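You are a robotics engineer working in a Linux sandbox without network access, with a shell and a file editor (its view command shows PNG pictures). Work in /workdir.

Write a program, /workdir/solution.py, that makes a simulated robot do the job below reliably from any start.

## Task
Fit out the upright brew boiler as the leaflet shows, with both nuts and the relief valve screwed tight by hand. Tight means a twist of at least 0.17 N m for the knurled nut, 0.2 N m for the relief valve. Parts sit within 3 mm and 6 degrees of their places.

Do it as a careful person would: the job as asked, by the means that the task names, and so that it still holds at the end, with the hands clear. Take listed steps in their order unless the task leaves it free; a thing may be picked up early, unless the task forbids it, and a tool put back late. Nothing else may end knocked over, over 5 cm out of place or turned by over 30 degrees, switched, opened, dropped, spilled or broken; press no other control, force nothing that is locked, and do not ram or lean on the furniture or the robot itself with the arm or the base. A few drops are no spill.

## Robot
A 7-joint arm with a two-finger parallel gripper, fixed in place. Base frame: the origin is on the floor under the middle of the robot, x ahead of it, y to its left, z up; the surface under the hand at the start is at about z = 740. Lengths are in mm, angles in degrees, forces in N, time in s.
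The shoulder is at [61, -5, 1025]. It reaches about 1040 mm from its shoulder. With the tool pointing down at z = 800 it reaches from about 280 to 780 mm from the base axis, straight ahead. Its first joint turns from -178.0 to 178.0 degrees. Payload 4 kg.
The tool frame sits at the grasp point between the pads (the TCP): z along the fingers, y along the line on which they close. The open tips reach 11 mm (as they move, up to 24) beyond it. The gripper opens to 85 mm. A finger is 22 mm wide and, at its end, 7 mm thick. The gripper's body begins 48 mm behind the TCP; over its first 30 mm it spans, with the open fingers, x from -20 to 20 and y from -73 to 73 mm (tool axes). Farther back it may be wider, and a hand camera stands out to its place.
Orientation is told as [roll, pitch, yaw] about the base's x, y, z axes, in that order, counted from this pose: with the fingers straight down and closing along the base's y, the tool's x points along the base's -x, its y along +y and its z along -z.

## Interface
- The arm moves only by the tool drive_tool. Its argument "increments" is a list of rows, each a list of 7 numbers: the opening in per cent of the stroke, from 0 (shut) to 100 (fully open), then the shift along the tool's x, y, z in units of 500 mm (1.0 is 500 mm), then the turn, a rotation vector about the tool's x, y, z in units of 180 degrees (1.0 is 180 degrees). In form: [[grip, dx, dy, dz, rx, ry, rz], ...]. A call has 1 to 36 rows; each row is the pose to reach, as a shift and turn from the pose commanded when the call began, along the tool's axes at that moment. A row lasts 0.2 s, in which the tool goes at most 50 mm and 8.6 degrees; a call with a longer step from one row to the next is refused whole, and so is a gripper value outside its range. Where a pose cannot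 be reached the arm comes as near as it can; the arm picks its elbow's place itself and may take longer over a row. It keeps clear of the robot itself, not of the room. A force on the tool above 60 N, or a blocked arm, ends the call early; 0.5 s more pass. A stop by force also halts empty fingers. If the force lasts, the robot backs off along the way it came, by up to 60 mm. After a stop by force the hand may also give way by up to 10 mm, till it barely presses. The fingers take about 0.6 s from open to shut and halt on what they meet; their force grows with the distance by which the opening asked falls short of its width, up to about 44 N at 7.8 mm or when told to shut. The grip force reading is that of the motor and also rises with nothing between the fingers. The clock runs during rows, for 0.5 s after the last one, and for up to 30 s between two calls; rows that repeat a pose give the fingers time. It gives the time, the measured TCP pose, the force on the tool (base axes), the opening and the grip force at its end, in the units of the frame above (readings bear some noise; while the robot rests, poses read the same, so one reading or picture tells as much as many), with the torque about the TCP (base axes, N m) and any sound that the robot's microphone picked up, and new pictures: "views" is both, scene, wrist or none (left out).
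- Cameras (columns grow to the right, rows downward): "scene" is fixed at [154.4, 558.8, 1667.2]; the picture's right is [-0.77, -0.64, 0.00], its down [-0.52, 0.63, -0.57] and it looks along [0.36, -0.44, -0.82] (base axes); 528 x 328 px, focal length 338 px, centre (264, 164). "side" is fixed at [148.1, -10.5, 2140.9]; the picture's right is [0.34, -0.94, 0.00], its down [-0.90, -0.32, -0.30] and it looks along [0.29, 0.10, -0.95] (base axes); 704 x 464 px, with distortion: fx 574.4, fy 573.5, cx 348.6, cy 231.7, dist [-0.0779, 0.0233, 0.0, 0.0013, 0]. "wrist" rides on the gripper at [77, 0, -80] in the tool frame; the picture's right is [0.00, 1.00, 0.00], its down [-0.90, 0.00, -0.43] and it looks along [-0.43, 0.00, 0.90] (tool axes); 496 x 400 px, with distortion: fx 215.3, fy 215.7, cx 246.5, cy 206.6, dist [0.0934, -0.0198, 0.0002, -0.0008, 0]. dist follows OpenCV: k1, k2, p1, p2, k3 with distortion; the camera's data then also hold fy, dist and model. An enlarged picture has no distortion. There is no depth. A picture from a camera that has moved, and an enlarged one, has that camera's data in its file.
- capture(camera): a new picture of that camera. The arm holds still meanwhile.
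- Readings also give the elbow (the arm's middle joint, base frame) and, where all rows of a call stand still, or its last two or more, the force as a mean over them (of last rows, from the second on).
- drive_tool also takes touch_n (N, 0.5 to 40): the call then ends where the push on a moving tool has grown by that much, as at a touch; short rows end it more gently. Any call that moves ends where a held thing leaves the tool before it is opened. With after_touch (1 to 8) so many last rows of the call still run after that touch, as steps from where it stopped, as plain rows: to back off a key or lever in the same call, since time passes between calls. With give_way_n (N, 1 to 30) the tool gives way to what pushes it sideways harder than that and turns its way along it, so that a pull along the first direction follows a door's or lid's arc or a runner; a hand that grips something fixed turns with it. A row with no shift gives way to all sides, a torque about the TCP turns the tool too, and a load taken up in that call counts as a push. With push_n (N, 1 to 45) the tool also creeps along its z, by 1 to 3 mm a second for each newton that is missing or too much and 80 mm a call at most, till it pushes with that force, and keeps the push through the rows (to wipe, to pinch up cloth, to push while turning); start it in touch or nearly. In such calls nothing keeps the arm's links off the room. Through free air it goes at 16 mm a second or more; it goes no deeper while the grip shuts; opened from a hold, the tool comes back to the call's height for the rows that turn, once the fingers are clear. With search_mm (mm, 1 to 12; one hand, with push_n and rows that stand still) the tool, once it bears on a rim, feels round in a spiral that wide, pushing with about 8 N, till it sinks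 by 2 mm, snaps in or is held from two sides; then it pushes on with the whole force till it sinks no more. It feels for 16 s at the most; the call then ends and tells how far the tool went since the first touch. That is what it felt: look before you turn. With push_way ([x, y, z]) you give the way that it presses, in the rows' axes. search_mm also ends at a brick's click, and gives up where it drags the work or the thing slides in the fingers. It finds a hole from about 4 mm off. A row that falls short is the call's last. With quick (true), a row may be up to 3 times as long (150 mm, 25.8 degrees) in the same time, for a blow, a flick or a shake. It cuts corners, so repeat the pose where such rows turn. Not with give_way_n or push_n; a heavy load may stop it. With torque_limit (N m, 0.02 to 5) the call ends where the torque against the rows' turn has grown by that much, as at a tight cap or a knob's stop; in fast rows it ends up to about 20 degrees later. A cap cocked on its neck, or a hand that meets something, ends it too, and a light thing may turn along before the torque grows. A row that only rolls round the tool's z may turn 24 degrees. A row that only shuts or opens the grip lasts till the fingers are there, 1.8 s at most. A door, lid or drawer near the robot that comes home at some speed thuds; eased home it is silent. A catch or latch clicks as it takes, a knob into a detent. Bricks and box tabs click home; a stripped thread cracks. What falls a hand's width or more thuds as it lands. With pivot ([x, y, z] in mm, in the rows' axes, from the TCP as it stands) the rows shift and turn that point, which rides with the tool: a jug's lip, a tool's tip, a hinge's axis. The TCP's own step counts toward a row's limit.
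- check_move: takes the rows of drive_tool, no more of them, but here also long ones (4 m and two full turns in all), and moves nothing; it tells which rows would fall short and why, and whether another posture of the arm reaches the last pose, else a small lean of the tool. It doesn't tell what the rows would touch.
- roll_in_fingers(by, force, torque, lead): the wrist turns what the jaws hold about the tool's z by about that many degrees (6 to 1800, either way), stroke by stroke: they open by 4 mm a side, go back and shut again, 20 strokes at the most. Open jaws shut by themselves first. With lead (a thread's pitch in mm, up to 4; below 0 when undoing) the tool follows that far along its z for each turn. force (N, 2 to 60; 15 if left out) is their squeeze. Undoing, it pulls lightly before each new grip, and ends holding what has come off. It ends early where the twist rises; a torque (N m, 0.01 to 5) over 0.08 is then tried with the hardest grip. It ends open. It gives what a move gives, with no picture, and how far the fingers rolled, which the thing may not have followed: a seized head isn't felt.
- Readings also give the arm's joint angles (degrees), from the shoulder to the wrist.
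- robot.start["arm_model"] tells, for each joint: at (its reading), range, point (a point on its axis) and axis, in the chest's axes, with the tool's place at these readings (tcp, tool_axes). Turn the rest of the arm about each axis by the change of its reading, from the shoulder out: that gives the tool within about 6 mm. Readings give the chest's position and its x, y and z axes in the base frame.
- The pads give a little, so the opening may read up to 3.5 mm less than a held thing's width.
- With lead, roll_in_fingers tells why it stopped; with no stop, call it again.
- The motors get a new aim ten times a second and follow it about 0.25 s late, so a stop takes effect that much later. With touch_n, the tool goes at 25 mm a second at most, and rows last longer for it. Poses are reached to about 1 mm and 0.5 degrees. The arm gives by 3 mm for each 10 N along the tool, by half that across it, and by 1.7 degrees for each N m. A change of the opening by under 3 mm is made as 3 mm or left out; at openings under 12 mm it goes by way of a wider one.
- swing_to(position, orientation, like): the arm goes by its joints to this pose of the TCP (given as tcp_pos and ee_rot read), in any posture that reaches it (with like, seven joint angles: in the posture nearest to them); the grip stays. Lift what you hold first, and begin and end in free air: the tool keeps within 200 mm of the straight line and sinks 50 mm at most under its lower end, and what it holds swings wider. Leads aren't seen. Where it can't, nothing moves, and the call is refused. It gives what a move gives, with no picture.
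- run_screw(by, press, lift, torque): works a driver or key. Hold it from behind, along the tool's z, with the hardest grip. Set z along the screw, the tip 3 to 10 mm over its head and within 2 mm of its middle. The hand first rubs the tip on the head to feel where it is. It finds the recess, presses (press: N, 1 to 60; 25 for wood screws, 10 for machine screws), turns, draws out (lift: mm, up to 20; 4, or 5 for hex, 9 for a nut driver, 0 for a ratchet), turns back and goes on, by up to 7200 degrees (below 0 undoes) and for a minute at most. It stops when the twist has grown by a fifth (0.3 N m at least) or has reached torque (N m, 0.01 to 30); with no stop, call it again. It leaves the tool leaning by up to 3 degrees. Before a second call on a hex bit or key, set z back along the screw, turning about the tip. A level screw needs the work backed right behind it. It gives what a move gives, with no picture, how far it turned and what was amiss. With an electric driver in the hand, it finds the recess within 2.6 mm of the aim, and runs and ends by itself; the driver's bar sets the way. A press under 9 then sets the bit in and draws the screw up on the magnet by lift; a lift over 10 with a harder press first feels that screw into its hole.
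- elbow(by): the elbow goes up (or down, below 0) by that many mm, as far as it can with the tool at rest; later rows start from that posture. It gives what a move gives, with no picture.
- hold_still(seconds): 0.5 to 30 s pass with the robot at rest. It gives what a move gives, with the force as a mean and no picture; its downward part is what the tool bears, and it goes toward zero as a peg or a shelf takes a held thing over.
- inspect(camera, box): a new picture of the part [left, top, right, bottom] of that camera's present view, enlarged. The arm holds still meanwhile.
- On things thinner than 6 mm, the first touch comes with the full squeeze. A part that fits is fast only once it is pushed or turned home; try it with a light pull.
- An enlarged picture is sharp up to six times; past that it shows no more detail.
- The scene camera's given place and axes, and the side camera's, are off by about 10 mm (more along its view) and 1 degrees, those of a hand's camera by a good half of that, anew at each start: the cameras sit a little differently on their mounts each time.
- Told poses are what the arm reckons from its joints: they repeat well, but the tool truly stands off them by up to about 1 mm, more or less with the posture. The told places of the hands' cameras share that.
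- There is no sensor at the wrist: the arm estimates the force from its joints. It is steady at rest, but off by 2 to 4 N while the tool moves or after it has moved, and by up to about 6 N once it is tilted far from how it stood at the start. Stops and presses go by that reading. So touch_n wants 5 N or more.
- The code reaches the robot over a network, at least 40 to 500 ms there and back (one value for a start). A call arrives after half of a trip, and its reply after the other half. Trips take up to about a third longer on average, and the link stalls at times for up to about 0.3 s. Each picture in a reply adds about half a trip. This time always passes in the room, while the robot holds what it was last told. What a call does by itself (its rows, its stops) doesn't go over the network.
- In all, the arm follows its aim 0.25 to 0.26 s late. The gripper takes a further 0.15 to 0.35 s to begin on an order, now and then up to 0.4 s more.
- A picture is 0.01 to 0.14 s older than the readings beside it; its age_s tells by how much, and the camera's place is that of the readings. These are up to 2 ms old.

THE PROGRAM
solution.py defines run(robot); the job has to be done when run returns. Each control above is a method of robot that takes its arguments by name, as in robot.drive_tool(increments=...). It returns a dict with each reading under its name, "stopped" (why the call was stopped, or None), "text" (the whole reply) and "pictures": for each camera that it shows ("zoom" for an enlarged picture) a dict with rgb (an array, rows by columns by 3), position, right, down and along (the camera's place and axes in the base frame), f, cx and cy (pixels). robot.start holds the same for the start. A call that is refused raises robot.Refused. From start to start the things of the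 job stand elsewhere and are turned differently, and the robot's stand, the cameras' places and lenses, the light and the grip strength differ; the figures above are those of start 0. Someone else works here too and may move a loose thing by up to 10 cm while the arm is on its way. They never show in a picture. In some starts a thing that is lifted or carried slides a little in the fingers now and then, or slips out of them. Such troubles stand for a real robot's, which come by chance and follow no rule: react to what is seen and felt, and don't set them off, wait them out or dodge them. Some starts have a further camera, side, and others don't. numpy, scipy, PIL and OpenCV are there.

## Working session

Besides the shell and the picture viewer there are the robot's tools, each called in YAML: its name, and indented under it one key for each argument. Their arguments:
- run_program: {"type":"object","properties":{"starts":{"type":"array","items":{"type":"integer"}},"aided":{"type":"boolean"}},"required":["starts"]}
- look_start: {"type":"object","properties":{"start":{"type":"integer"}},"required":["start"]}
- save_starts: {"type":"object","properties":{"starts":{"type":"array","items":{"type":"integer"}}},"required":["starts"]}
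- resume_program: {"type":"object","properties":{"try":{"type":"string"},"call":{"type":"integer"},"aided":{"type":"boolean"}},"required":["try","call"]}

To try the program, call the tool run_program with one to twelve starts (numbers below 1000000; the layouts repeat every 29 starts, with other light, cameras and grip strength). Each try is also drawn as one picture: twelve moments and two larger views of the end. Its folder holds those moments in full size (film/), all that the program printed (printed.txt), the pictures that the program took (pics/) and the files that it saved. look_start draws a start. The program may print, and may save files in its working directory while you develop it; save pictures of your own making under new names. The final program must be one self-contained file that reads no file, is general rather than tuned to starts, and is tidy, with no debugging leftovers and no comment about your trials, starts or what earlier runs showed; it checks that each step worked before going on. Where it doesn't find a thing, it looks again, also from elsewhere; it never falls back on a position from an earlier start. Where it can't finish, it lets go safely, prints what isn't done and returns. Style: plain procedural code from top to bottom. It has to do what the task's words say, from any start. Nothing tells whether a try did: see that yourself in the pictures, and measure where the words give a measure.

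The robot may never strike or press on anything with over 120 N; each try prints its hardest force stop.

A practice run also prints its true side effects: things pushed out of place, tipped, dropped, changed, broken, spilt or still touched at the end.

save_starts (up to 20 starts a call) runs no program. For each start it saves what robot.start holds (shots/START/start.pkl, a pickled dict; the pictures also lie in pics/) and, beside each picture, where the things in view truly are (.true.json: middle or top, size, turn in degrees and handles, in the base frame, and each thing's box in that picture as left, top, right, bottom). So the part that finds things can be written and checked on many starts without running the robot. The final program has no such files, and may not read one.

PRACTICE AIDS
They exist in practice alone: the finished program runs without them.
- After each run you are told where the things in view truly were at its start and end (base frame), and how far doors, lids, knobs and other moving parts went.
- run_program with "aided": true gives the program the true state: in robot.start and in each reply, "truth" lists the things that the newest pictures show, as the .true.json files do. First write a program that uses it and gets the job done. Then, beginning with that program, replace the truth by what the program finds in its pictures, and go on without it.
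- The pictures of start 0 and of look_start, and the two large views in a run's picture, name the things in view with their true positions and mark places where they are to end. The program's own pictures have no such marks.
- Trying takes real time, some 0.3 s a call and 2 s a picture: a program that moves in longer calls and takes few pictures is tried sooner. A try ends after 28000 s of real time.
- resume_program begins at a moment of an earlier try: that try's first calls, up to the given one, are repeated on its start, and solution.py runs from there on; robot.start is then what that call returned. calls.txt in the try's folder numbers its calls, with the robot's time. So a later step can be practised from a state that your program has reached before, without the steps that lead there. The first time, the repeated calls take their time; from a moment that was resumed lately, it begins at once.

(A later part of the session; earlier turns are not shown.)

```bash
cd /workdir && cat src/3_camera.py src/4_survey.py
```

```text
# ---------------------------------------------------------------- pictures

# Each colour's range of hue and least saturation, in the plane of log(R / G) and log(G / B).
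HUES = {"red": (-20, 18, 0.3), "copper": (18, 54, 0.13), "brass": (50, 132, 0.27), "green": (135, 162.5, 0.22),
        "bench": (162.5, 192, 0.16), "blue": (200, 275, 0.35)}
BACKDROP = ("bench", "steel")
METALS = {"brass", "copper"}
BRIGHT = 222
BENCH_TINT = np.array([-0.38, 0.07])


def told_eye(shot):
    """Where the camera is said to have been for a picture."""
    axes = Rotation.from_matrix(np.transpose([shot["right"], shot["down"], shot["along"]]))
    return frame(shot["position"], axes.as_rotvec(degrees=True))


def note_camera():
    """Note the hand camera's lens, and where it is said to sit on the hand."""
    state.reading = state.robot.drive_tool(increments=[[100, 0, 0, 0, 0, 0, 0]] * 4, views="wrist")
    state.lens = state.reading["pictures"]["wrist"]
    state.camera = state.told_camera = inv(tool()) @ told_eye(state.lens)


def snap(box):
    """An undistorted picture of a part of the hand camera's view, with the tool pose that it was taken at."""
    shot = state.robot.inspect(camera="wrist", box=[float(edge) for edge in box])["pictures"]["zoom"]
    pose, gap = told_eye(shot) @ inv(state.told_camera), state.reading["finger_gap"]
    rgb = np.asarray(shot["rgb"], np.float32)
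    smooth = np.log(cv2.GaussianBlur(rgb, (0, 0), 0.8) + 8)
    return SimpleNamespace(
        rgb=shot["rgb"], logs=cv2.GaussianBlur(np.log(rgb + 25), (0, 0), 0.8), tint=smooth[..., :2] - smooth[..., 1:],
        f=shot["f"], centre=np.array([shot["cx"], shot["cy"]]) - 0.5, size=np.array(rgb.shape[1::-1]), tool=pose, gap=gap,
        hand=[(fingers(gap), pose)] + ([(state.held[0], pose @ state.held[1])] if state.held else []))


def snap_at(point, radius):
    """A picture that just holds a ball around a point."""
    lens = state.lens
    size = np.array(lens["rgb"].shape[1::-1])
    local = place(inv(tool() @ state.camera), point)
    slope = local[:2] / max(local[2], 1)
    middle = (lens["cx"], lens["cy"]) + lens["f"] * slope * (1 + lens["dist"][0] * min(slope @ slope, 1))
    half = size * np.clip(lens["f"] * radius / max(local[2], 1) / size[1], 1 / 12, 1 / 2)
    middle = np.clip(middle, half, size - half)
    return snap(np.r_[middle - half, middle + half])


def eye_of(picture):
    return picture.tool @ state.camera


def pixels(picture, points):
    local = place(inv(eye_of(picture)), points)
    return local[..., :2] / np.maximum(local[..., 2:], 1) * picture.f + picture.centre


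def in_frame(picture, spots, border=4):
    return ((spots > border) & (spots < picture.size - 1 - border)).all(-1)


def outline_mask(picture, things, grow=1):
    """The pixels that the things cover."""
    mask = np.zeros(picture.size[::-1], np.uint8)
    for model, pose in things:
        for solid in model.bodies:
            corners = [np.r_[point, z] for point in solid.outline for z in (solid.low, solid.high)]
            spots = np.clip(pixels(picture, place(pose, corners)), -4000, 4000)
            cv2.fillConvexPoly(mask, cv2.convexHull(spots.round().astype(np.int32)), 1)
    return cv2.dilate(mask, np.ones((grow, grow), np.uint8)) > 0


def balance_colours(pictures):
    """Take the camera's colour cast from the green of the bench."""
    tints = np.concatenate([picture.tint[picture.rgb.max(2) < BRIGHT] for picture in pictures])
    tints = tints[(tints[:, 0] < -0.2) & (abs(tints[:, 1] - 0.15) < 0.17)]
    state.cast = np.median(tints, axis=0) - BENCH_TINT if len(tints) else np.zeros(2)


def sort_colours(picture):
    """Give a picture a mask for each colour, and one of the pixels that the hand leaves free.

    Where the picture is too bright, copper looks yellow, brass pale and the bench bluish.
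    """
    red, yellow = np.moveaxis(picture.tint - state.cast, 2, 0)
    hue, saturation = (np.degrees(np.arctan2(yellow, red)) + 40) % 360 - 40, np.hypot(red, yellow)
    picture.free = ~outline_mask(picture, picture.hand)
    lit = picture.rgb.max(2) > 22
    picture.masks = {colour: lit & (hue > low) & (hue < high) & (saturation > least)
                     for colour, (low, high, least) in HUES.items()}
    bright = picture.rgb > BRIGHT
    picture.masks["copper"] |= bright[..., 0] & (hue > 18) & (hue < 82) & (saturation > 0.13)
    picture.masks["brass"] |= bright[..., 0] & bright[..., 1] & (hue > 50) & (hue < 125) & (saturation > 0.08)
    picture.masks["bench"] |= bright[..., 1] & (red < -0.16) & (hue > 180)
    picture.masks["pale"] = (saturation < 0.14) & (picture.rgb[..., 1] > 60) | bright.all(2)
    picture.masks["steel"] = ~picture.masks["bench"] & ~picture.masks["brass"]
    return picture


def sample(picture, image, spots):
    """An image's values at spots of a picture, and at which of them the view is free."""
    columns, rows = np.moveaxis(np.clip(spots.round(), 0, picture.size - 1).astype(int), -1, 0)
    return image[rows, columns], in_frame(picture, spots, 1) & picture.free[rows, columns]


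def look_up(picture, image, points):
    return sample(picture, image, pixels(picture, points))


def zoom_at(picture, point):
    """Pixels to a millimetre."""
    return picture.f / norm(point - eye_of(picture)[:3, 3])


# ---------------------------------------------------------------- rough poses from colours

def cropped(picture, point, radius):
    """The part of a picture that holds a ball around a point."""
    spot, half = pixels(picture, point), 1.5 * radius * zoom_at(picture, point)
    low, high = (np.clip(spot + side * half, 0, picture.size).astype(int) for side in (-1, 1))
    window = np.s_[low[1]:high[1], low[0]:high[0]]
    return SimpleNamespace(
        logs=picture.logs[window], free=picture.free[window], centre=picture.centre - low, size=high - low,
        masks={colour: mask[window] for colour, mask in picture.masks.items()},
        f=picture.f, tool=picture.tool, hand=picture.hand)


def views_of(model, point, pictures, things=()):
    """The pictures that show a point, made ready to look for a model there.

    What stands in front is masked. Blurred layers tell how well each pixel suits each of the model's colours
    (it may hide parts of itself) and, last, any of them.
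    """
    views = [cropped(picture, point, 1.6 * model.radius + 20) for picture in pictures
             if in_frame(picture, pixels(picture, point), 0)]
    for view in views:
        zoom = zoom_at(view, point)
        own = np.any([view.masks[colour] for colour in model.palette if colour not in BACKDROP], axis=0)
        own = cv2.morphologyEx(own.astype(np.uint8), cv2.MORPH_CLOSE, np.ones((2 * int(2 * zoom) + 1,) * 2, np.uint8))
        layers = np.dstack([np.maximum(view.masks[colour], 0.8 * own * (colour not in BACKDROP))
                            for colour in model.palette] + [own]).astype(np.float32)
        view.layers = [cv2.GaussianBlur(layers, (0, 0), blur * zoom) for blur in (2, 0.8)]
        in_front = [(SimpleNamespace(bodies=[solid]), pose) for other, pose in things for solid in other.bodies
                    if pose[2, 3] + solid.high > point[2] + 10 and zoom_at(view, place(pose, solid.middle)) > zoom]
        view.free = view.free & ~outline_mask(view, in_front)
    return views


def cover(model, poses, views, sharp):
    """For a stack of poses, how well a model fills patches of its colours in the views (0 to 1)."""
    points, ways = place(poses, model.skin), circle(1, corners=16)
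    inside, outside = np.zeros((2, len(poses)))
    skin_count, rim_count = 0.1 * len(model.skin), 1.0
    for view in views:
        spots = pixels(view, points)
        values, shown = sample(view, view.layers[sharp], spots)
        inside += (values[:, np.arange(len(model.skin)), model.colours] * shown).sum(1)
        skin_count += shown.sum(1)
        middles = spots.mean(1, keepdims=True)
        extents = ((spots - middles) @ ways.T).max(1) + 1.5 + 2.5 * zoom_at(view, points[0, 0])
        values, shown = sample(view, view.layers[sharp], middles + extents[..., None] * ways)
        outside += ((1 - values[..., -1]) * shown).sum(1)
        rim_count += shown.sum(1)
    return inside / skin_count * outside / rim_count


def best_cover(model, poses, views, spread):
    """The pose that suits the colours best: one of those given, bettered by ever smaller random steps."""
    random, score = np.random.default_rng(0), 0
    for scale in (1, 0.8, 0.6, 0.5, 0.4, 0.3, 0.2, 0.15, 0.1):
        scores = cover(model, poses, views, scale < 0.5)
        best, score = poses[np.argsort(-scores)[:6]], scores.max()
        parents = best[random.integers(len(best), size=120)]
        steps = random.normal(size=(120, 6)) * spread * scale * (random.random((120, 6)) < 0.6)
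        children = parents.copy()
        children[:, :3, :3] = Rotation.from_rotvec(steps[:, 3:], degrees=True).as_matrix() @ parents[:, :3, :3]
        children[:, :3, 3] += steps[:, :3] + (parents - children)[:, :3, :3] @ model.middle
        poses = np.r_[best, children]
    return poses[0], score


def colour_spots(colour, pictures, things=()):
    """Places over the bench where several pictures agree on a patch of a colour, the surest first."""
    filled, rays, heights = [], [], TABLE + np.arange(0, 180, 4)
    for picture in pictures:
        mask = cv2.morphologyEx(picture.masks[colour].astype(np.uint8), cv2.MORPH_OPEN, np.ones((2, 2), np.uint8))
        image = np.zeros(mask.shape, np.float32)
        for contour in cv2.findContours(mask, cv2.RETR_EXTERNAL, cv2.CHAIN_APPROX_SIMPLE)[0]:
            hull = cv2.convexHull(contour)
            moments, eye = cv2.moments(hull), eye_of(picture)
            if 30 < moments["m00"] * ((eye[2, 3] - TABLE) / picture.f) ** 2 < 12000:
                cv2.fillConvexPoly(image, hull, 1)
                slope = (np.array([moments["m10"], moments["m01"]]) / moments["m00"] - picture.centre) / picture.f
                way = eye[:3, :3] @ np.r_[slope, 1]
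                rays.append(eye[:3, 3] + np.outer((heights - eye[2, 3]) / way[2], way))
        filled.append(cv2.GaussianBlur(image, (0, 0), 4))
    if not rays:
        return []
    rays, votes, count = np.array(rays), 0, 0.7
    for picture, image in zip(pictures, filled):
        values, shown = look_up(picture, image, rays)
        shown &= ~hidden(things, rays.reshape(-1, 3), eye_of(picture)[:3, 3]).reshape(shown.shape)
        votes, count = votes + values * shown, count + shown
    scores, spots = votes / count, []
    for k in np.argsort(-scores.max(1)):
        point = rays[k, scores[k].argmax()]
        if scores[k].max() > 0.1 and on_bench(point, -15) and all(norm(point - other) > 12 for other in spots):
            spots.append(point)
    return spots


def on_bench(point, slack=0.0):
    return cv2.pointPolygonTest(state.bench, (float(point[0]), float(point[1])), True) > -slack


# ---------------------------------------------------------------- exact poses from edges

def edge_offsets(picture, spots, normals, reach):
    """How far along its normal the nearest clear edge lies from each spot, and how clear it is."""
    steps = np.arange(-2 * reach - 2, 2 * reach + 3) / 2
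    profile = 0
    for aside in (-1.5, 0, 1.5):
        line = (spots + aside * normals[:, ::-1] * (-1, 1))[:, None] + steps[:, None] * normals[:, None]
        profile = profile + cv2.remap(picture.logs, line.astype(np.float32), None, cv2.INTER_LINEAR,
                                      borderMode=cv2.BORDER_REPLICATE) / 3
    slope = norm(profile[:, 2:] - profile[:, :-2], axis=2)
    before, here, after, steps = slope[:, :-2], slope[:, 1:-1], slope[:, 2:], steps[2:-2]
    merit = (here >= after) * (here > before) * here ** 2 / (here ** 2 + 0.08 ** 2) * np.exp(-1.4 * (steps / reach) ** 2)
    best = np.arange(len(spots)), merit.argmax(1)
    fraction = (before[best] - after[best]) / np.minimum(before[best] - 2 * here[best] + after[best], -1e-9) / 2
    return (steps[best[1]] + np.clip(fraction, -0.5, 0.5) / 2,
            (merit[best] > 0) * here[best] ** 2 / (here[best] ** 2 + 0.05 ** 2))


def edge_rows(model, pose, picture, things, reach):
    """For each edge point in view: its offset in pixels, its weight, and the offset's rates of change
    with the model's pose (as for nudge) and with the camera's mount."""
    eye = eye_of(picture)
    sight = place(inv(pose), eye[:3, 3]) - model.edges[:, :3]
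    one, other = (sight * model.edges[:, 6:9]).sum(1) > 0, (sight * model.edges[:, 9:12]).sum(1) > 0
    edges = model.edges[(one != other) | (one & (model.edges[:, 12] > 0))]
    points = place(pose, edges[:, :3])
    shown = in_frame(picture, pixels(picture, points))
    shown[shown] = ~hidden([(model, pose), *things], points[shown], eye[:3, 3])
    if not shown.any():
        return np.zeros((0, 14))
    points, spots = points[shown], pixels(picture, points[shown])
    along = pixels(picture, points + 0.01 * edges[shown, 3:6] @ pose[:3, :3].T) - spots
    normals = along[:, ::-1] * (1, -1) / (norm(along, axis=1)[:, None] + 1e-12)
    local = place(inv(eye), points)
    rate = np.c_[normals, -(normals * local[:, :2]).sum(1) / local[:, 2]] * picture.f / local[:, 2:]
    outer = rate @ eye[:3, :3].T
    return np.c_[np.transpose(edge_offsets(picture, spots, normals, reach)),
                 outer, np.radians(np.cross(points - place(pose, model.middle), outer)),
                 -rate, -np.radians(np.cross(local, rate))]


def fit(model, pose, pictures, spread, reach=10, things=(), mount=(0.001,) * 6, pad_pictures=()):
    """Lay a model's edges on those of the pictures; return its pose and the share of them that is found.

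    "spread" is how far the pose may be off (shifts, turns), "mount" the same for the camera on the hand.
    """
    things = [(other, where) for other, where in things
              if norm(place(where, other.middle) - place(pose, model.middle)) < other.radius + model.radius + 120]
    stiffness, moved = 1 / np.r_[spread, mount] ** 2, np.zeros(12)
    for pixel_reach in [int(r) for r in np.geomspace(reach, 2, 7).round()] + [2, 2]:
        rows = [edge_rows(model, pose, picture, picture.hand + things, pixel_reach)
                for picture in pictures]
        rows += [edge_rows(pads(picture.gap), picture.tool, picture, [], pixel_reach) * np.r_[1, 3, [0] * 6, [1] * 6]
                 for picture in pad_pictures]
        rows = np.concatenate(rows + [np.zeros((0, 14))])
        offsets, clear, rates, step = rows[:, 0], rows[:, 1], rows[:, 2:], np.zeros(12)
        for _ in range(6):
            weighted = rates.T * clear / (1 + ((offsets - rates @ step) / (0.35 * pixel_reach)) ** 2) ** 2 / 4
            step = np.linalg.solve(weighted @ rates + np.diag(stiffness), weighted @ offsets - stiffness * moved)
        pose, moved = nudge(pose, step[:6], model.middle), moved + step
        state.camera = state.camera @ frame(*step[6:].reshape(2, 3) * (mount[0] > 0.01))
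    return pose, (np.minimum(clear, 1) * (abs(offsets - rates @ step) < 1.2)).sum() / max(len(rows), 20)
< truncated lines 279-284 >
...1100, CELL), np.arange(-640, 760, CELL), [TABLE + 4]), -1)[:, :, 0]
ON_BENCH = (10, 10, 0.3, 0.1, 0.1, 10)
SLIDING = np.array([6, 6, 0, 0, 0, 8])
LOOSE = (3, 3, 3, 10, 10, 10)
MOUNT_ERROR = (6, 6, 6, 0.6, 0.6, 0.6)
MOUNT_KNOWN = (0.001,) * 6
SUPPORTS = np.array([0, 8, 16, 120])


def ground_map(pictures, colour):
    """For each cell of the bench, the share of pictures that show a colour there; and how many show it at all."""
    looks = [look_up(picture, picture.masks[colour], GROUND) for picture in pictures]
    count = np.sum([shown for _, shown in looks], axis=0)
    return np.sum([values & shown for values, shown in looks], axis=0) / np.maximum(count, 1), count


def map_bench(pictures):
    """Note where the bench's top lies bare, and how far it goes."""
    share, count = ground_map(pictures, "bench")
    state.bare = cv2.morphologyEx((share > 0.1).astype(np.uint8), cv2.MORPH_OPEN, np.ones((4, 4), np.uint8)) > 0
    state.covered = (count > 0) & ~state.bare
    if not state.bare.any():
        raise Trouble("the bench is not in view")
    state.bench = cv2.convexHull(GROUND[state.bare][:, :2].astype(np.float32))


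def best_footprint(inside, size, yaws):
    """Where a rectangle best lies on a map, with bare bench around it: its pose and score."""
    offsets = np.arange(-60, 61) * CELL
    cells, best = np.stack(np.meshgrid(offsets, offsets, [0]), -1)[:, :, 0], (None, -1)
    for yaw in yaws:
        outside = (abs(place(spin(-yaw), cells)[..., :2]) - np.array(size) / 2).max(-1)
        inner, outer = (outside < 0) & (outside > -24), (outside > 0) & (outside < 16)
        scores = (cv2.filter2D(inside.astype(np.float32), -1, inner / inner.sum(), borderType=cv2.BORDER_CONSTANT)
                  + cv2.filter2D(state.bare.astype(np.float32), -1, outer / outer.sum() / 2 - inner / inner.sum(),
                                 borderType=cv2.BORDER_CONSTANT))
        if scores.max() > best[1]:
            best = frame((*GROUND.reshape(-1, 3)[scores.argmax(), :2], TABLE), (0, 0, yaw)), scores.max()
    return best


def within(pose, size):
    """The cells of the bench in a rectangle."""
    return (abs(place(inv(pose), GROUND)[..., :2]) < np.array(size) / 2).all(-1)


def fitted_on(pose):
    """The fitted parts, with the boiler at a pose."""
    return {name: (PARTS[name], pose @ where) for name, where in state.fitted.items()}


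def note_boiler(pose):
    state.things.update(fitted_on(pose), boiler=(BOILER, pose))


def track_boiler(pictures, reach):
    """Bring the boiler's pose up to date if it stands about where it did."""
    spread = (3, 3, 0.001, 0.001, 0.001, 3)
    pose, support = fit(BOILER, state.things["boiler"][1], pictures, spread, reach, surroundings("boiler"))
    if support > 0.55:
        note_boiler(pose)
    return support > 0.55


def find_boiler(pictures):
    """Note the boiler's pose, found by its brass nipple, its outline and its edges.

    As long as the camera's place on the hand is uncertain, several places are tried.
    """
    rough, trials, found, told = [], [], [], state.camera
    for spot in [spot for spot in colour_spots("brass", pictures) if spot[2] > TABLE + 100][:14]:
        under = frame((*spot[:2], TABLE))
        poses = np.array([under @ spin(yaw) @ frame((-NIPPLE_X, 0, 0)) for yaw in range(0, 360, 10)])
        views = views_of(BOILER, spot, pictures)
        rough.append((*best_cover(BOILER, poses, views, SLIDING), views))
    shifts, mount = ((0,), MOUNT_KNOWN) if state.calibrated else ((-12, -6, 0, 6, 12), MOUNT_ERROR)
    for (pose, _, views), x, y in product(sorted(rough, key=lambda entry: -entry[1])[:3], shifts, shifts):
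        state.camera = told @ frame((x, y, 0))
        trials.append((*best_cover(BOILER, pose[None], views, SLIDING), state.camera))
    for (pose, _, camera), turn in product(sorted(trials, key=lambda entry: -entry[1])[:4], (0, -12, 12)):
        state.camera, pose = camera, pose @ spin(turn)
        for reach in (16, 8):
            pose, support = fit(BOILER, pose, pictures, ON_BENCH, reach, fitted_on(pose).values(), mount)
        found.append((support, pose, state.camera))
    support, pose, camera = max(found, key=lambda entry: entry[0], default=(0, None, None))
    state.camera = camera if support > 0.55 else told
    if support <= 0.55:
        raise Trouble("the boiler was not found")
    note_boiler(pose)


def find_fixtures(pictures):
    """Note the two kitting boards, the leaflet and the parts bin, as far as they are in view."""
    pale = (ground_map(pictures, "pale")[0] > 0.3) & ~state.bare & ~within(state.things["boiler"][1], (190, 160))
    for name in ("board 1", "board 2"):
        rough, score = best_footprint(pale, (170, 190), range(0, 180, 4))
        if score > 0.95:
            flat, _ = fit(BOARD, rough, pictures, ON_BENCH, 10, surroundings())
            trials = [(fit(extras, flat @ spin(turn), pictures, (0.01,) * 6, 2, surroundings())[1], model, turn)
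                      for model, extras in BOARD_KINDS for turn in (0, 180)]
            _, model, turn = max(trials, key=lambda trial: trial[0])
            state.things[name] = model, flat @ spin(turn)
            pale &= ~within(flat, (200, 220))
    beyond = GROUND[..., 0] > state.things["boiler"][1][0, 3] + 100
    rough, score = best_footprint(pale & beyond, (420, 193), range(-110, -69, 2))
    if score > 0.15:
        state.things["leaflet"] = LEAFLET, rough @ frame((0, -96, 0)) @ LEAFLET_SLOPE
    blue = (ground_map(pictures, "blue")[0] > 0.1) & ~state.bare
    count, labels = cv2.connectedComponents(blue.astype(np.uint8))
    for label in range(1, count):
        cells = GROUND[labels == label][:, :2].astype(np.float32)
        if len(cells) > 90 and on_bench(np.percentile(cells, 50, axis=0), 40):
            outline = cv2.boxPoints(cv2.minAreaRect(cells)).astype(float)
            state.things[f"bin {label}"] = shape([prism(outline, 0, 65)], 50), up(TABLE)


def resting_poses(model, spot, tilt):
    """The ways in which a part may rest at a tilt with its telling colour at a spot."""
    poses = []
    for yaw, roll in product(range(0, 360, 15 if tilt else 360), range(0, model.period or 1, 20 if tilt else 10)):
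        pose = spin(yaw) @ lean(tilt) @ spin(roll)
        anchor, lowest = place(pose, model.anchor), place(pose, model.corners)[:, 2].min()
        levels = [TABLE + support - lowest for support in SUPPORTS if abs(TABLE + support - lowest + anchor[2] - spot[2]) < 20]
        poses += [frame((*(spot - anchor)[:2], z)) @ pose for z in levels + [max(spot[2] - anchor[2], TABLE - lowest)]]
    return np.array(poses)


def footing(model, pose, things):
    """1 for a part that rests on something; less if it would float or be sunk in the bench."""
    points = place(pose, model.corners)
    lowest = points[:, 2].min() - TABLE
    return np.exp(-(max(distance(things, points, 0, lowest) - 3, -lowest - 3, 0) / 6) ** 2)


def raised_out(model, pose, things):
    """A resting part's pose, raised by the little that it seems sunk into the bench or a board."""
    points = place(pose, model.corners)
    slabs = [(BOARD, where) for other, where in things if any(other is kind for kind, _ in BOARD_KINDS)]
    return up(np.clip(-distance(slabs, points, 0, points[:, 2].min() - TABLE), 0, 3)) @ pose


def refine(model, poses, views, things, spread):
    """A part's pose by its colours and then its edges, and how sure that is (0 to 1)."""
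    rough, _ = best_cover(model, poses, views, np.array(spread) / (1, 1, 1, 3, 3, 2))
    reach = round(2 + 2 * max(zoom_at(view, rough[:3, 3]) for view in views))
    pose, support = max((fit(model, rough @ spin(turn), views, spread, reach, things)
                         for turn in ((0, 20, -20) if model.period == 60 else (0,))), key=lambda entry: entry[1])
    return pose, cover(model, pose[None], views, True)[0] * (0.3 + 0.7 * support)


def locate(model, spots, pictures, things, guess=None):
    """The likeliest pose of a part at one of the spots, or near a guess, and how sure it is."""
    trials, found = [], []
    for spot in spots:
        views = views_of(model, spot, pictures, things)
        groups = [resting_poses(model, spot, tilt) for tilt in model.tilts] + ([] if guess is None else [guess[None]])
        trials += [(cover(model, poses, views, False).max(), poses, views) for poses in groups if len(views) > 1]
    for _, poses, views in sorted(trials, key=lambda trial: -trial[0])[:7]:
        pose, sure = refine(model, poses, views, things, LOOSE)
        if model.reversible and tilt_of(pose) > 90:
            pose = flipped(model, pose)
        found.append((pose, sure * footing(model, pose, things) * (1 if tilt_of(pose) < 8 else 0.92)))
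    if not found:
        return None, 0
    pose, sure = max(found, key=lambda entry: entry[1])
    if tilt_of(pose) < model.level:
        pose = frame(place(pose, model.anchor), (0, 0, yaw_of(pose))) @ frame(-np.array(model.anchor))
        drop = min(pose[2, 3] - TABLE - SUPPORTS, key=abs)
        if model.reversible and abs(drop) < 3:
            return up(-drop) @ pose, sure
    return raised_out(model, pose, things), sure


def find_part(model, pictures, least):
    """The likeliest pose of a part among what the known things leave unexplained, if it is sure enough."""
    others = [thing for name, thing in state.things.items() if name.startswith(("leaflet", "bin"))]
    spots = [spot for spot in colour_spots(model.colour, pictures, surroundings())
             if distance(others, np.linspace((*spot[:2], TABLE), (*spot[:2], TABLE + 270), 28)) > 12]
    pose, sure = locate(model, spots[:12], pictures, surroundings())
    return pose if sure > least else None


def explain(pictures, things, sought=()):
    """Strike the known things' colours from the pictures, so that a sought thing is not mixed up with them."""
    for picture in pictures:
        spared = outline_mask(picture, sought)
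        for model, pose in things:
            coloured = SimpleNamespace(bodies=[solid for solid in model.bodies if solid.colour])
            mask, colours = outline_mask(picture, [(coloured, pose)], 5) & ~spared, set(model.palette) - set(BACKDROP)
            for colour in colours | METALS if colours & METALS else colours:
                picture.masks[colour] = picture.masks[colour] & ~mask


def find_parts(pictures, names, least=0.3):
    """Note where the named parts are; the large ones first, since the small ones have their colours."""
    explain(pictures, surroundings())
    for name in sorted(names, key=lambda name: -PARTS[name].radius):
        pose = find_part(PARTS[name], pictures, least)
        if pose is not None:
            state.things[name] = PARTS[name], pose
            explain(pictures, [state.things[name]])


def sweep(near, far, shift):
    """Pictures of the whole bench from two rows of places, so that each spot shows from several sides."""
    stops = [(near, y + shift, -75) for y in range(-220, 461, 170)]
    stops += [(far, y - shift, -255) for y in range(400, -281, -170)]
    pictures = []
    for x, y, yaw in stops:
        travel(within_reach(frame((x, y, 1070), (0, 0, yaw + heading((x, y)) / 3)) @ DOWN))
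        pictures.append(snap((68, 2, 428, 292)))
    if state.cast is None:
        balance_colours(pictures)
    return [sort_colours(picture) for picture in pictures]


def calibrate(pictures):
    """Find how the camera sits on the hand, from the boiler seen all round and from the pads."""
    pose = state.things["boiler"][1]
    top, close = place(pose, (0, 0, FLANGE_TOP)), []
    for yaw, slant in ((90, 0), (155, 22), (220, 0), (290, 22)):
        turned = spin(heading(top)) @ lean(-slant) @ spin(yaw) @ DOWN
        travel(within_reach(frame(top - place(turned @ state.camera, (0, 0, 230))) @ turned))
        close.append(snap_at(top, 80))
    grip(55)
    own = snap_at(place(tool(), (11, 0, 0)), 45)
    own.hand = []
    pose, _ = fit(BOILER, pose, pictures + close, ON_BENCH, 12, mount=MOUNT_ERROR)
    seen, _ = max((fit(pads(own.gap), own.tool @ up(z), [own], (3, 3, 3, 0.01, 0.01, 0.01)) for z in (0, -3, 3, -6, 6)),
                  key=lambda entry: entry[1])
    state.camera = inv(seen) @ eye_of(own)
    pose, support = fit(BOILER, pose, pictures + close, ON_BENCH, 12, mount=MOUNT_ERROR, pad_pictures=[own])
    if support < 0.6:
        raise Trouble("the boiler was not seen clearly")
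    state.calibrated = True
    note_boiler(pose)


def survey(wanted):
    """Look over the bench until the wanted part is found: if need be from other places, and for fainter signs."""
    for *rows, least in ((490, 600, 0, 0.3), (640, 430, 70, 0.25), (400, 680, -60, 0.16)):
        if not state.held:
            grip(STROKE)
        pictures = sweep(*rows)
        try:
            map_bench(pictures)
            if not state.calibrated:
                find_boiler(pictures)
                calibrate(pictures)
                map_bench([sort_colours(picture) for picture in pictures])
            elif not track_boiler(pictures, 5):
                find_boiler(pictures)
        except Trouble as trouble:
            print(f"Looking again: {trouble}.")
            continue
        state.things = {name: state.things[name] for name in ("boiler", *state.fitted)}
        find_fixtures(pictures)
        loose = [name for name in PARTS if name not in state.fitted and not (state.held and name == wanted)]
        find_parts(pictures, loose, least)
        if state.held or wanted in state.things:
            return
    raise Trouble(f"the {wanted} was not found")


def two_pictures(point, radius, turned):
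    """Close pictures of a point from two places, with the hand turned like the given pose if it can be."""
    things, goals = surroundings(), []
    outward = spin(heading(point)) @ lean(-18) @ spin(-heading(point))
    stances = [turned, outward @ turned] + [outward @ spin(heading(point) + yaw) @ DOWN for yaw in (120, 240)]
    for stance, back, (x, y) in product(stances, (85, 130), ((0, 0), (90, 0), (20, 100), (20, -100), (-80, 0))):
        goal = stance.copy()
        goal[:3, 3] = point - stance[:3, :3] @ (x, y, back + radius)
        goal = within_reach(goal)
        eye = place(goal, state.camera[:3, 3])
        sight, (ahead, aside, away) = (eye - point) / norm(eye - point), place(inv(goal), point)
        if (len(goals) < 2 and ahead > -100 and abs(aside) < 130 and away > 60 and np.isfinite(strain(goal))
                and all(sight @ other < 0.95 for _, other in goals)
                and min(clearance(goal, state.opening, things), load_clearance(goal, things)) > 20
                and not hidden(things, point[None] + sight * radius, eye)[0]):
            goals.append((goal, sight))
    if len(goals) < 2:
        raise Trouble("there is no clear view")
    pictures = []
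    for goal, _ in goals[::-1]:
        travel(goal)
        pictures.append(sort_colours(snap_at(point, radius + 20)))
    return pictures
```

```bash
cd /workdir && cat dev/sim1.py; echo ------; cat dev/sim0.py; echo ------; cat dev/hook_log.py; echo ------; cat dev/e5.py; echo; cat dev/build.sh dev/lg.sh dev/rl.sh
```

```text
# dry run: a part lies somewhere after a slip
src=open('/workdir/dev/sim0.py').read(); exec(src[:src.index('seed=int(')]); FLIP=0
names=[n for n in STEPS if any(w in n for w in sys.argv[2].split(','))]; N=int(sys.argv[3]); seed=int(sys.argv[4]) if len(sys.argv)>4 else 0
from collections import Counter
tally=Counter()
for s in eval(sys.argv[1]):
  for name in names:
    for k in range(N):
        rng=np.random.default_rng([s,k,seed,len(name)]); R=Fake(); R.width=0; L=[]; t0=time.time()
        vars(state).update(robot=R,reading=R.read(),camera=CAMERA,opening=85.,held=None,width=0,things=scene(s,rng),fitted={},grasps=[],parking=None)
        b=state.things['boiler'][1]; state.bare=(GROUND[...,0]>b[0,3]-280)&(GROUND[...,0]<b[0,3]+135)&(abs(GROUND[...,1]-b[1,3]-60)<540)
        for n,z in (('boiler',(180,150)),('board 1',(175,195)),('board 2',(175,195))): state.bare&=~within(state.things[n][1],z)
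        for n in STEPS:
            if n==name: break
            note_fitted(n,seats(n)[0])
        m,p0=state.things.pop(name); things=surroundings()
        tilt={'gasket':[0],'copper washer':[0],'thermostat probe':[89],'relief valve':[93],'heating element':[83]}.get(name,[0,90,180])
        while True:
            u=rng.uniform(0.1,1); xy=p0[:2,3]*(1-u)+u*(b[:2,3]+rng.normal(size=2)*40)+rng.normal(size=2)*45
            P=spin(rng.uniform(0,360))@lean(rng.choice(tilt))@spin(rng.choice([66,114]) if m is ELEMENT else 0)
            pts=np.r_[m.corners,m.skin]; P=frame((*(xy-place(P,m.middle)[:2]),TABLE-place(P,m.corners)[:,2].min()+0.4*(m is GASKET or m is WASHER)))@P
            ok=[z for z in (0,8,120) if distance(things,place(up(z+.3)@P,pts))>0 and (z==0 or distance(things,np.r_[xy,TABLE+z-4][None])<0)]
            if ok and b[0,3]-270<xy[0]<b[0,3]+125: break
        state.things[name]=m,up(ok[0])@P; keep=dict(state.things); local=place(inv(b),np.r_[xy,0])[:2]
        try: take(name); put_in(name); res='ok'
        except (Trouble,AssertionError) as e:
            res='FAIL'; print(s,k,name,'z',ok[0],'tilt %.0f'%tilt_of(P),'r %.0f'%norm(local),xy.round(),L,repr(e)[:70],[f.name for f in traceback.extract_tb(e.__traceback__)][1:],'cpu %.0f'%(time.time()-t0),flush=True)
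        tally[name,res]+=1
print(sorted(tally.items()))
------
# planner-only dry run on the saved layouts, with a kinematic stand-in for the robot
exec(open('/workdir/dev/h.py').read())
import json,traceback
class Fake:
    Refused=type('Refused',(Exception,),{})
    def __init__(s): s.T=frame((450,100,1080),(0,0,-90))@DOWN; s.t=0; s.gap=85.; s.q7=posture(s.T).roll
    def read(s): return dict(tcp_pos=s.T[:3,3].copy(),elbow=posture(s.T).elbow,ee_rot=Rotation.from_matrix((s.T@inv(DOWN))[:3,:3]).as_euler('xyz',degrees=True),finger_gap=s.gap,gripper_force=22,stopped=None,text='',wrist_torque=[0,0,0],**{'joint angles':[0]*6+[s.q7]})
    def drive_tool(s,increments,**k):
        T0=s.T; last=T0
        for r in increments:
            T=T0@frame(np.array(r[1:4])*500,np.array(r[4:])*180); d=inv(last)@T; w=turn_of(d)
            assert norm(d[:3,3])<=50 and (norm(w)<=8.6 or (norm(w[:2])<.01 and abs(w[2])<=24)),(d[:3,3],w)
            a=posture(T); s.q7+=wrap(a.roll-s.q7); assert abs(s.q7)<176 and 255<a.reach<728,(s.q7,a.reach); last=T; s.t+=.2
        who=[f.name for f in traceback.extract_stack()]; s.T=up(12 if 'park' in who else 12 if state.held[0] is NUT else 7)@last if k.get('touch_n')==6 else last@up(-6) if FLAT[0] and k.get('touch_n')==8 else last; s.t+=.7; s.gap=max(increments[-1][0]*.85,s.width); r=s.read()
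        if k.get('touch_n')==6: r['stopped']='asked'
        return r
    def roll_in_fingers(s,**k):
        s.calls+=1; a=250 if s.calls<2 else 20; s.T=s.T@frame((0,0,3),(0,0,a)); s.q7-=a; assert abs(s.q7)<175,s.q7; s.gap=s.width+11; r=s.read(); r['fingers rolled']=a
        if s.calls==2: r['stopped']='asked'; L.append('[%.1f]'%tilt_of(s.T@DOWN))
        return r
def layout(s):
    T={}
    for f in glob.glob('/workdir/shots/%d/pics/*.true.json'%s):
        d=json.load(open(f))
        if isinstance(d,dict): d=d.get('things') or d.get('truth') or list(d.values())[0]
        for t in d: T[(t['name'],tuple(t['centre']))]=t
    return list(T.values())
snap=snap_at=lambda *a:SimpleNamespace(gap=55,tool=tool()); sort_colours=lambda p:p; explain=lambda *a:None; look_at_held=lambda:True; FLAT=[0]; track_boiler=lambda *a:True
locate=lambda m,sp,p,th,g:(g,1); fit=lambda m,p,*a,**k:(p,1)
_pick=pick
def pick(name,plan):
    FLAT[0]=plan.flat; R.width=plan.hold.width-.5; _pick(name,plan)
    g=inv(state.held[1]); L.append('%s(a%.0f s%.0f)'%(name.split()[-1][:4]+'*'*(plan.spare<12),tilt_of(g@DOWN),tilt_of(plan.goal@DOWN)))
def scene(s,rng):
    L=layout(s); g=lambda n:[t for t in L if n in t['name']]; th={}
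    b=g('boiler')[0]; th['boiler']=BOILER,tpose(b)
    if rng.random()<FLIP: th['boiler']=BOILER,tpose(b)@spin(rng.uniform(0,360))
    th['leaflet']=LEAFLET,frame((b['centre'][0]+233,b['centre'][1]+rng.uniform(-80,80),TABLE),(0,0,-88))@frame((0,-96,0))@LEAFLET_SLOPE
    if distance([th['leaflet']],np.linspace(np.r_[g('element')[0]['centre'][:2],740],np.r_[g('element')[0]['centre'][:2],840],9))<50: del th['leaflet']
    p,k=g('probe')[0],g('gasket')[0]
    th['board 1']=BOARD_KINDS[0][0],tpose(p)@frame((50,-45,0)); th['board 2']=BOARD_KINDS[1][0],tpose(k)@frame((45,-45,0))
    th['gasket']=GASKET,tpose(k)@up(16); th['thermostat probe']=PROBE,tpose(p)@up(12.4); th['copper washer']=WASHER,tpose(g('washer')[0])@up(16)
    for n,t in [('heating element',g('element')[0]),('relief valve',g('valve')[0]),('first nut',g('nut')[0]),('second nut',g('nut')[1])]:
        m=PARTS[n]; mid=np.array([0,0,50.5]) if m is ELEMENT else m.middle; opts=[]
        for a in rng.permutation(72)*5 if t['tilt'] else [t['yaw']]:
            P=frame(t['centre'],(0,0,a))@lean(t['tilt'])@spin(rng.choice([66,114]) if m is ELEMENT and t['tilt'] else 0)@frame(-mid)
            opts.append((min(-1.5,distance(list(th.values()),place(P,m.corners))),P))
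        th[n]=m,max(opts,key=lambda o:o[0])[1]
    return th
_travel=travel
def travel(goal):
    global GOAL
    GOAL=goal; _travel(goal)
GOAL=None
seed=int(sys.argv[2]) if len(sys.argv)>2 else 0; FLIP=.0 if seed==0 else 1
for s in eval(sys.argv[1]):
    rng=np.random.default_rng(s+100*seed); R=Fake(); R.width=0; L=[]; t0=time.time()
    vars(state).update(robot=R,reading=R.read(),camera=CAMERA,opening=85.,held=None,width=0,things=scene(s,rng),fitted={},grasps=[],parking=None)
    b=state.things['boiler'][1]; state.bare=(GROUND[...,0]>b[0,3]-280)&(GROUND[...,0]<b[0,3]+135)&(abs(GROUND[...,1]-b[1,3]-60)<540)
    for n,z in (('boiler',(180,150)),('board 1',(175,195)),('board 2',(175,195))): state.bare&=~within(state.things[n][1],z)
    try:
        keep=dict(state.things); state.things={}; state.cast=0
        for rows in ((490, 600, 0), (640, 430, 70), (400, 680, -60))[:1+2*(seed==7)]: sweep(*rows)
        state.things={'boiler':keep['boiler']}; calibrate([]); state.things=keep
        for name in STEPS:
            take(name); put_in(name)
            if STEPS[name].thread:
                R.width=STEPS[name].thread.round[1]; R.calls=0; tighten(name); R.width=0
            m,seat=state.things[name]; o=heading(seat[:3,3])+180; two_pictures(place(seat,m.anchor),min(m.radius,50),spin(o+np.clip(wrap(yaw_of(tool()@DOWN)-o),-100,100))@DOWN)
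    except (Trouble,AssertionError) as e: L.append('FAIL %s %r @%s'%(name,e,[f.name for f in traceback.extract_tb(e.__traceback__)][1:]))
    pickle.dump((state.things,state.bare,R.T,GOAL,state.held,R.gap),open('tmp/fail%d.pkl'%s,'wb'))
    print(s,'%.0fs cpu %.0f'%(R.t,time.time()-t0),' '.join(L),flush=True)
------


# ======== dev hook
import pickle, traceback, time as _time
np.set_printoptions(precision=1, suppress=True, linewidth=200)
CAMERA = frame((77, 0, -80)) @ lean(-25.46) @ spin(90)
GUARD = 1700; LOG = open('log.txt', 'w'); PICS = []; EVENTS = []; DEPTH = [0]; TRUTH = {}; CALLS = [0]
def log(*a):
    LOG.write('%6.1f #%d ' % (state.reading['t'] if hasattr(state, 'reading') else 0, CALLS[0]) + '  ' * DEPTH[0] + ' '.join(str(x) for x in a) + '\n'); LOG.flush()
def _sh(pose, model=None):
    if pose is None: return 'None'
    return '%s yaw %.1f tilt %.1f' % (place(pose, model.middle if model else (0, 0, 0)), yaw_of(pose), tilt_of(pose))
def _nm(model):
    return next((n for n, m in [*PARTS.items(), ('boiler', BOILER)] if m is model), '?')
def _truth(name):
    return [(t['centre'], t.get('yaw'), t.get('tilt')) for t in TRUTH.get('last', []) if name.split()[-1] in t['name']]
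class _Robot:
    def __init__(s, r): s.r = r; s.start = r.start; s.Refused = r.Refused
    def __getattr__(s, k):
        f = getattr(s.r, k)
        def call(**kw):
            r = f(**kw); CALLS[0] += 1
            if r.get('t', 0) > GUARD or CALLS[0] > 2000: raise KeyboardInterrupt('time guard')
            if r.get('truth'): TRUTH['last'] = r['truth']
            if k == 'drive_tool':
                lim = {a: b for a, b in kw.items() if a != 'increments'}
                log('. drive n=%d g=%.1f' % (len(kw['increments']), kw['increments'][-1][0] * .85), lim or '', '->', r['tcp_pos'], r['ee_rot'], 'gap', r['finger_gap'], 'F', r['force'], 'T', r['wrist_torque'], 'q', np.round(r['joint angles']).astype(int), r['stopped'] or '', [l for l in r['text'].split('\n') if 'ound' in l or 'reach' in l] or '')
            elif k != 'inspect': log('. ' + k, kw, r.get('tcp_pos'), r.get('ee_rot'), r.get('joint angles'), 'F', r.get('force'), r.get('stopped'), r.get('fingers rolled', ''), r.get('strokes', ''), [l for l in r['text'].split('\n') if 'ound' in l] or '')
            if k == 'roll_in_fingers':
                t = s.r.capture(camera='wrist').get('truth') or []
                log('  grip', r.get('gripper_force'), 'truth', [(x['name'][-6:], x['centre'], x['yaw']) for x in t if 'nut' in x['name'] or 'valve' in x['name'] or 'boiler' in x['name']])
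            elif k == 'inspect' and not PICS: log('inspect keys', list(r))
            return r
        return call
def _wrap(fname, before=None, after=None):
    f = globals()[fname]
    def g(*a, **k):
        if before is not None: log('>', fname, before(*a, **k))
        DEPTH[0] += 1; t0 = _time.process_time()
        try: r = f(*a, **k)
        finally: DEPTH[0] -= 1
        if after: log('<', fname, after(r, *a, **k), 'cpu %.1f' % (_time.process_time() - t0))
        return r
    globals()[fname] = g
_snap = snap
def snap(box):
    p = _snap(box)
    p.id = len(PICS)
    PICS.append(dict(jpg=cv2.imencode('.jpg', p.rgb.astype(np.uint8), [1, 97])[1], f=p.f, centre=p.centre, size=p.size, tool=p.tool.copy(), gap=p.gap, id=p.id,
                     held=state.held and (_nm(state.held[0]), state.held[1]), truth=TRUTH.get('last'), camera=state.camera, cast=state.cast,
                     things={n: (next((i for i, k in enumerate(BOARD_KINDS) if k[0] is m), None) if n.startswith('board') else m.bodies[0].outline if n.startswith('bin') else None, w) for n, (m, w) in state.things.items()}))
    log('snap', p.id)
    return p
_first = lambda *a, **k: a[0] if a and isinstance(a[0], str) else ''
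for _n in 'install take put_in tighten check recover park pick'.split():
    if _n in globals(): _wrap(_n, _first)
_wrap('survey', _first, lambda r, *a: '\n' + ''.join('        %s %s\n' % (n, _sh(w, m)) for n, (m, w) in state.things.items()) + ' cam %s %s' % ((inv(CAMERA) @ state.camera)[:3, 3], turn_of(inv(CAMERA) @ state.camera).round(2).tolist()))
_wrap('locate', None, lambda r, m, *a: '%s %s sure %.2f truth %s' % (_nm(m), _sh(r[0], m), r[1], _truth(_nm(m))))
_wrap('track_boiler', None, lambda r, *a: '%s %s truth %s' % (r, _sh(state.things['boiler'][1]), _truth('boiler')))
_wrap('plan_grasp', None, lambda r, n: '%s parking %s slant %.0f goal %s spare %d flat %d' % (n, r.parking and 'tilt %.0f' % tilt_of(r.parking[0]), tilt_of(r.goal @ DOWN), r.goal[:3, 3], r.spare, r.flat) if r else 'NONE')
_fit = fit
def fit(model, pose, pictures, spread, *a, **k):
    r = _fit(model, pose, pictures, spread, *a, **k)
    if len(pictures) <= 2 and traceback.extract_stack()[-2].name not in ('<genexpr>', 'refine', 'look_at_held'):
        d = inv(pose) @ r[0]; log('fit', _nm(model), _sh(r[0], model), 'moved', d[:3, 3], turn_of(d), 'support %.2f' % r[1])
    return r
_wrap('refine', None, None)
_lah = look_at_held
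def look_at_held(*a):
    g = state.held[1]; ok = _lah(*a); d = state.held[1] @ inv(g); m = state.held[0]
    log('held moved', ok, place(state.held[1], m.anchor) - place(g, m.anchor), turn_of(d), 'world', _sh(tool() @ state.held[1], m), 'truth', _truth(_nm(m)))
    return ok
_print = print
def print(*a):
    log('PRINT', *a); _print('%.0f' % state.reading['t'], *a)
_run = run
def run(robot):
    try: _run(_Robot(robot))
    except BaseException: log(traceback.format_exc()); _print(traceback.format_exc()[-900:])
    finally:
        log('END cpu %.0f' % _time.process_time())
        pickle.dump(dict(pics=PICS, bare=getattr(state, 'bare', None), bench=getattr(state, 'bench', None)), open('data.pkl', 'wb'))
------

def drop(name, where, h, tilt=0):
    take(name)
    g = frame(where + (0, 0, h), (0, 0, heading(where) + 270)) @ DOWN @ lean(tilt)
    travel(within_reach(g)); state.held = None; grip(state.width + 25); log('DROPPED', name)
    state.robot.hold_still(seconds=1); recover()
def _run(robot):
    vars(state).update(robot=robot, reading=robot.start, calibrated=False, cast=None, opening=STROKE, held=None, width=0, things={}, fitted={})
    unwind(); note_camera(); survey('gasket')
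    drop('gasket', parking_spots('gasket')[0], 70); print('gasket', install('gasket'))
    print('element', install('heating element'))
    drop('thermostat probe', parking_spots('gasket')[0], 130, 15); print('probe', install('thermostat probe'))
    drop('copper washer', parking_spots('gasket')[0], 80); print('washer', install('copper washer'))
    drop('first nut', place(state.things['boiler'][1], (22, 40, 120)), 75); print('nut', install('first nut'))

#!/bin/bash
# build.sh [out] [hook]
cd /workdir; out=${1:-solution.py}; cat src/*.py $2 > $out
#!/bin/bash
# lg.sh run from-pattern [n]: compact log
sed -n "/$2/,\$p" runs/$1/log.txt | sed -E 's/\. drive //; s/the torque grew.*/TQ/; s/stopped in //; s/the force on the tool changed.*/TOUCH/; s/ T \[[^]]*\]//; s/ q \[[^]]*\]//' | head -${3:-60} | cut -c1-${4:-210}
#!/bin/bash
for r in "$@"; do echo "== $r"; grep -E "roll_in|  grip |PRINT|> tighten" runs/$r/log.txt | sed -E "s/\{'by': 1080, 'force': 15, 'torque': ([0-9.]{3,5})[0-9]*, 'lead': 1\} \[[^]]*\] \[[^]]*\] \[[^]]*\] F \[[^]]*\]/\1/; s/the twist at the wrist rose to the torque asked for/STOP/; s/\.0//g; s/ +/ /g" | cut -c1-200; done
```

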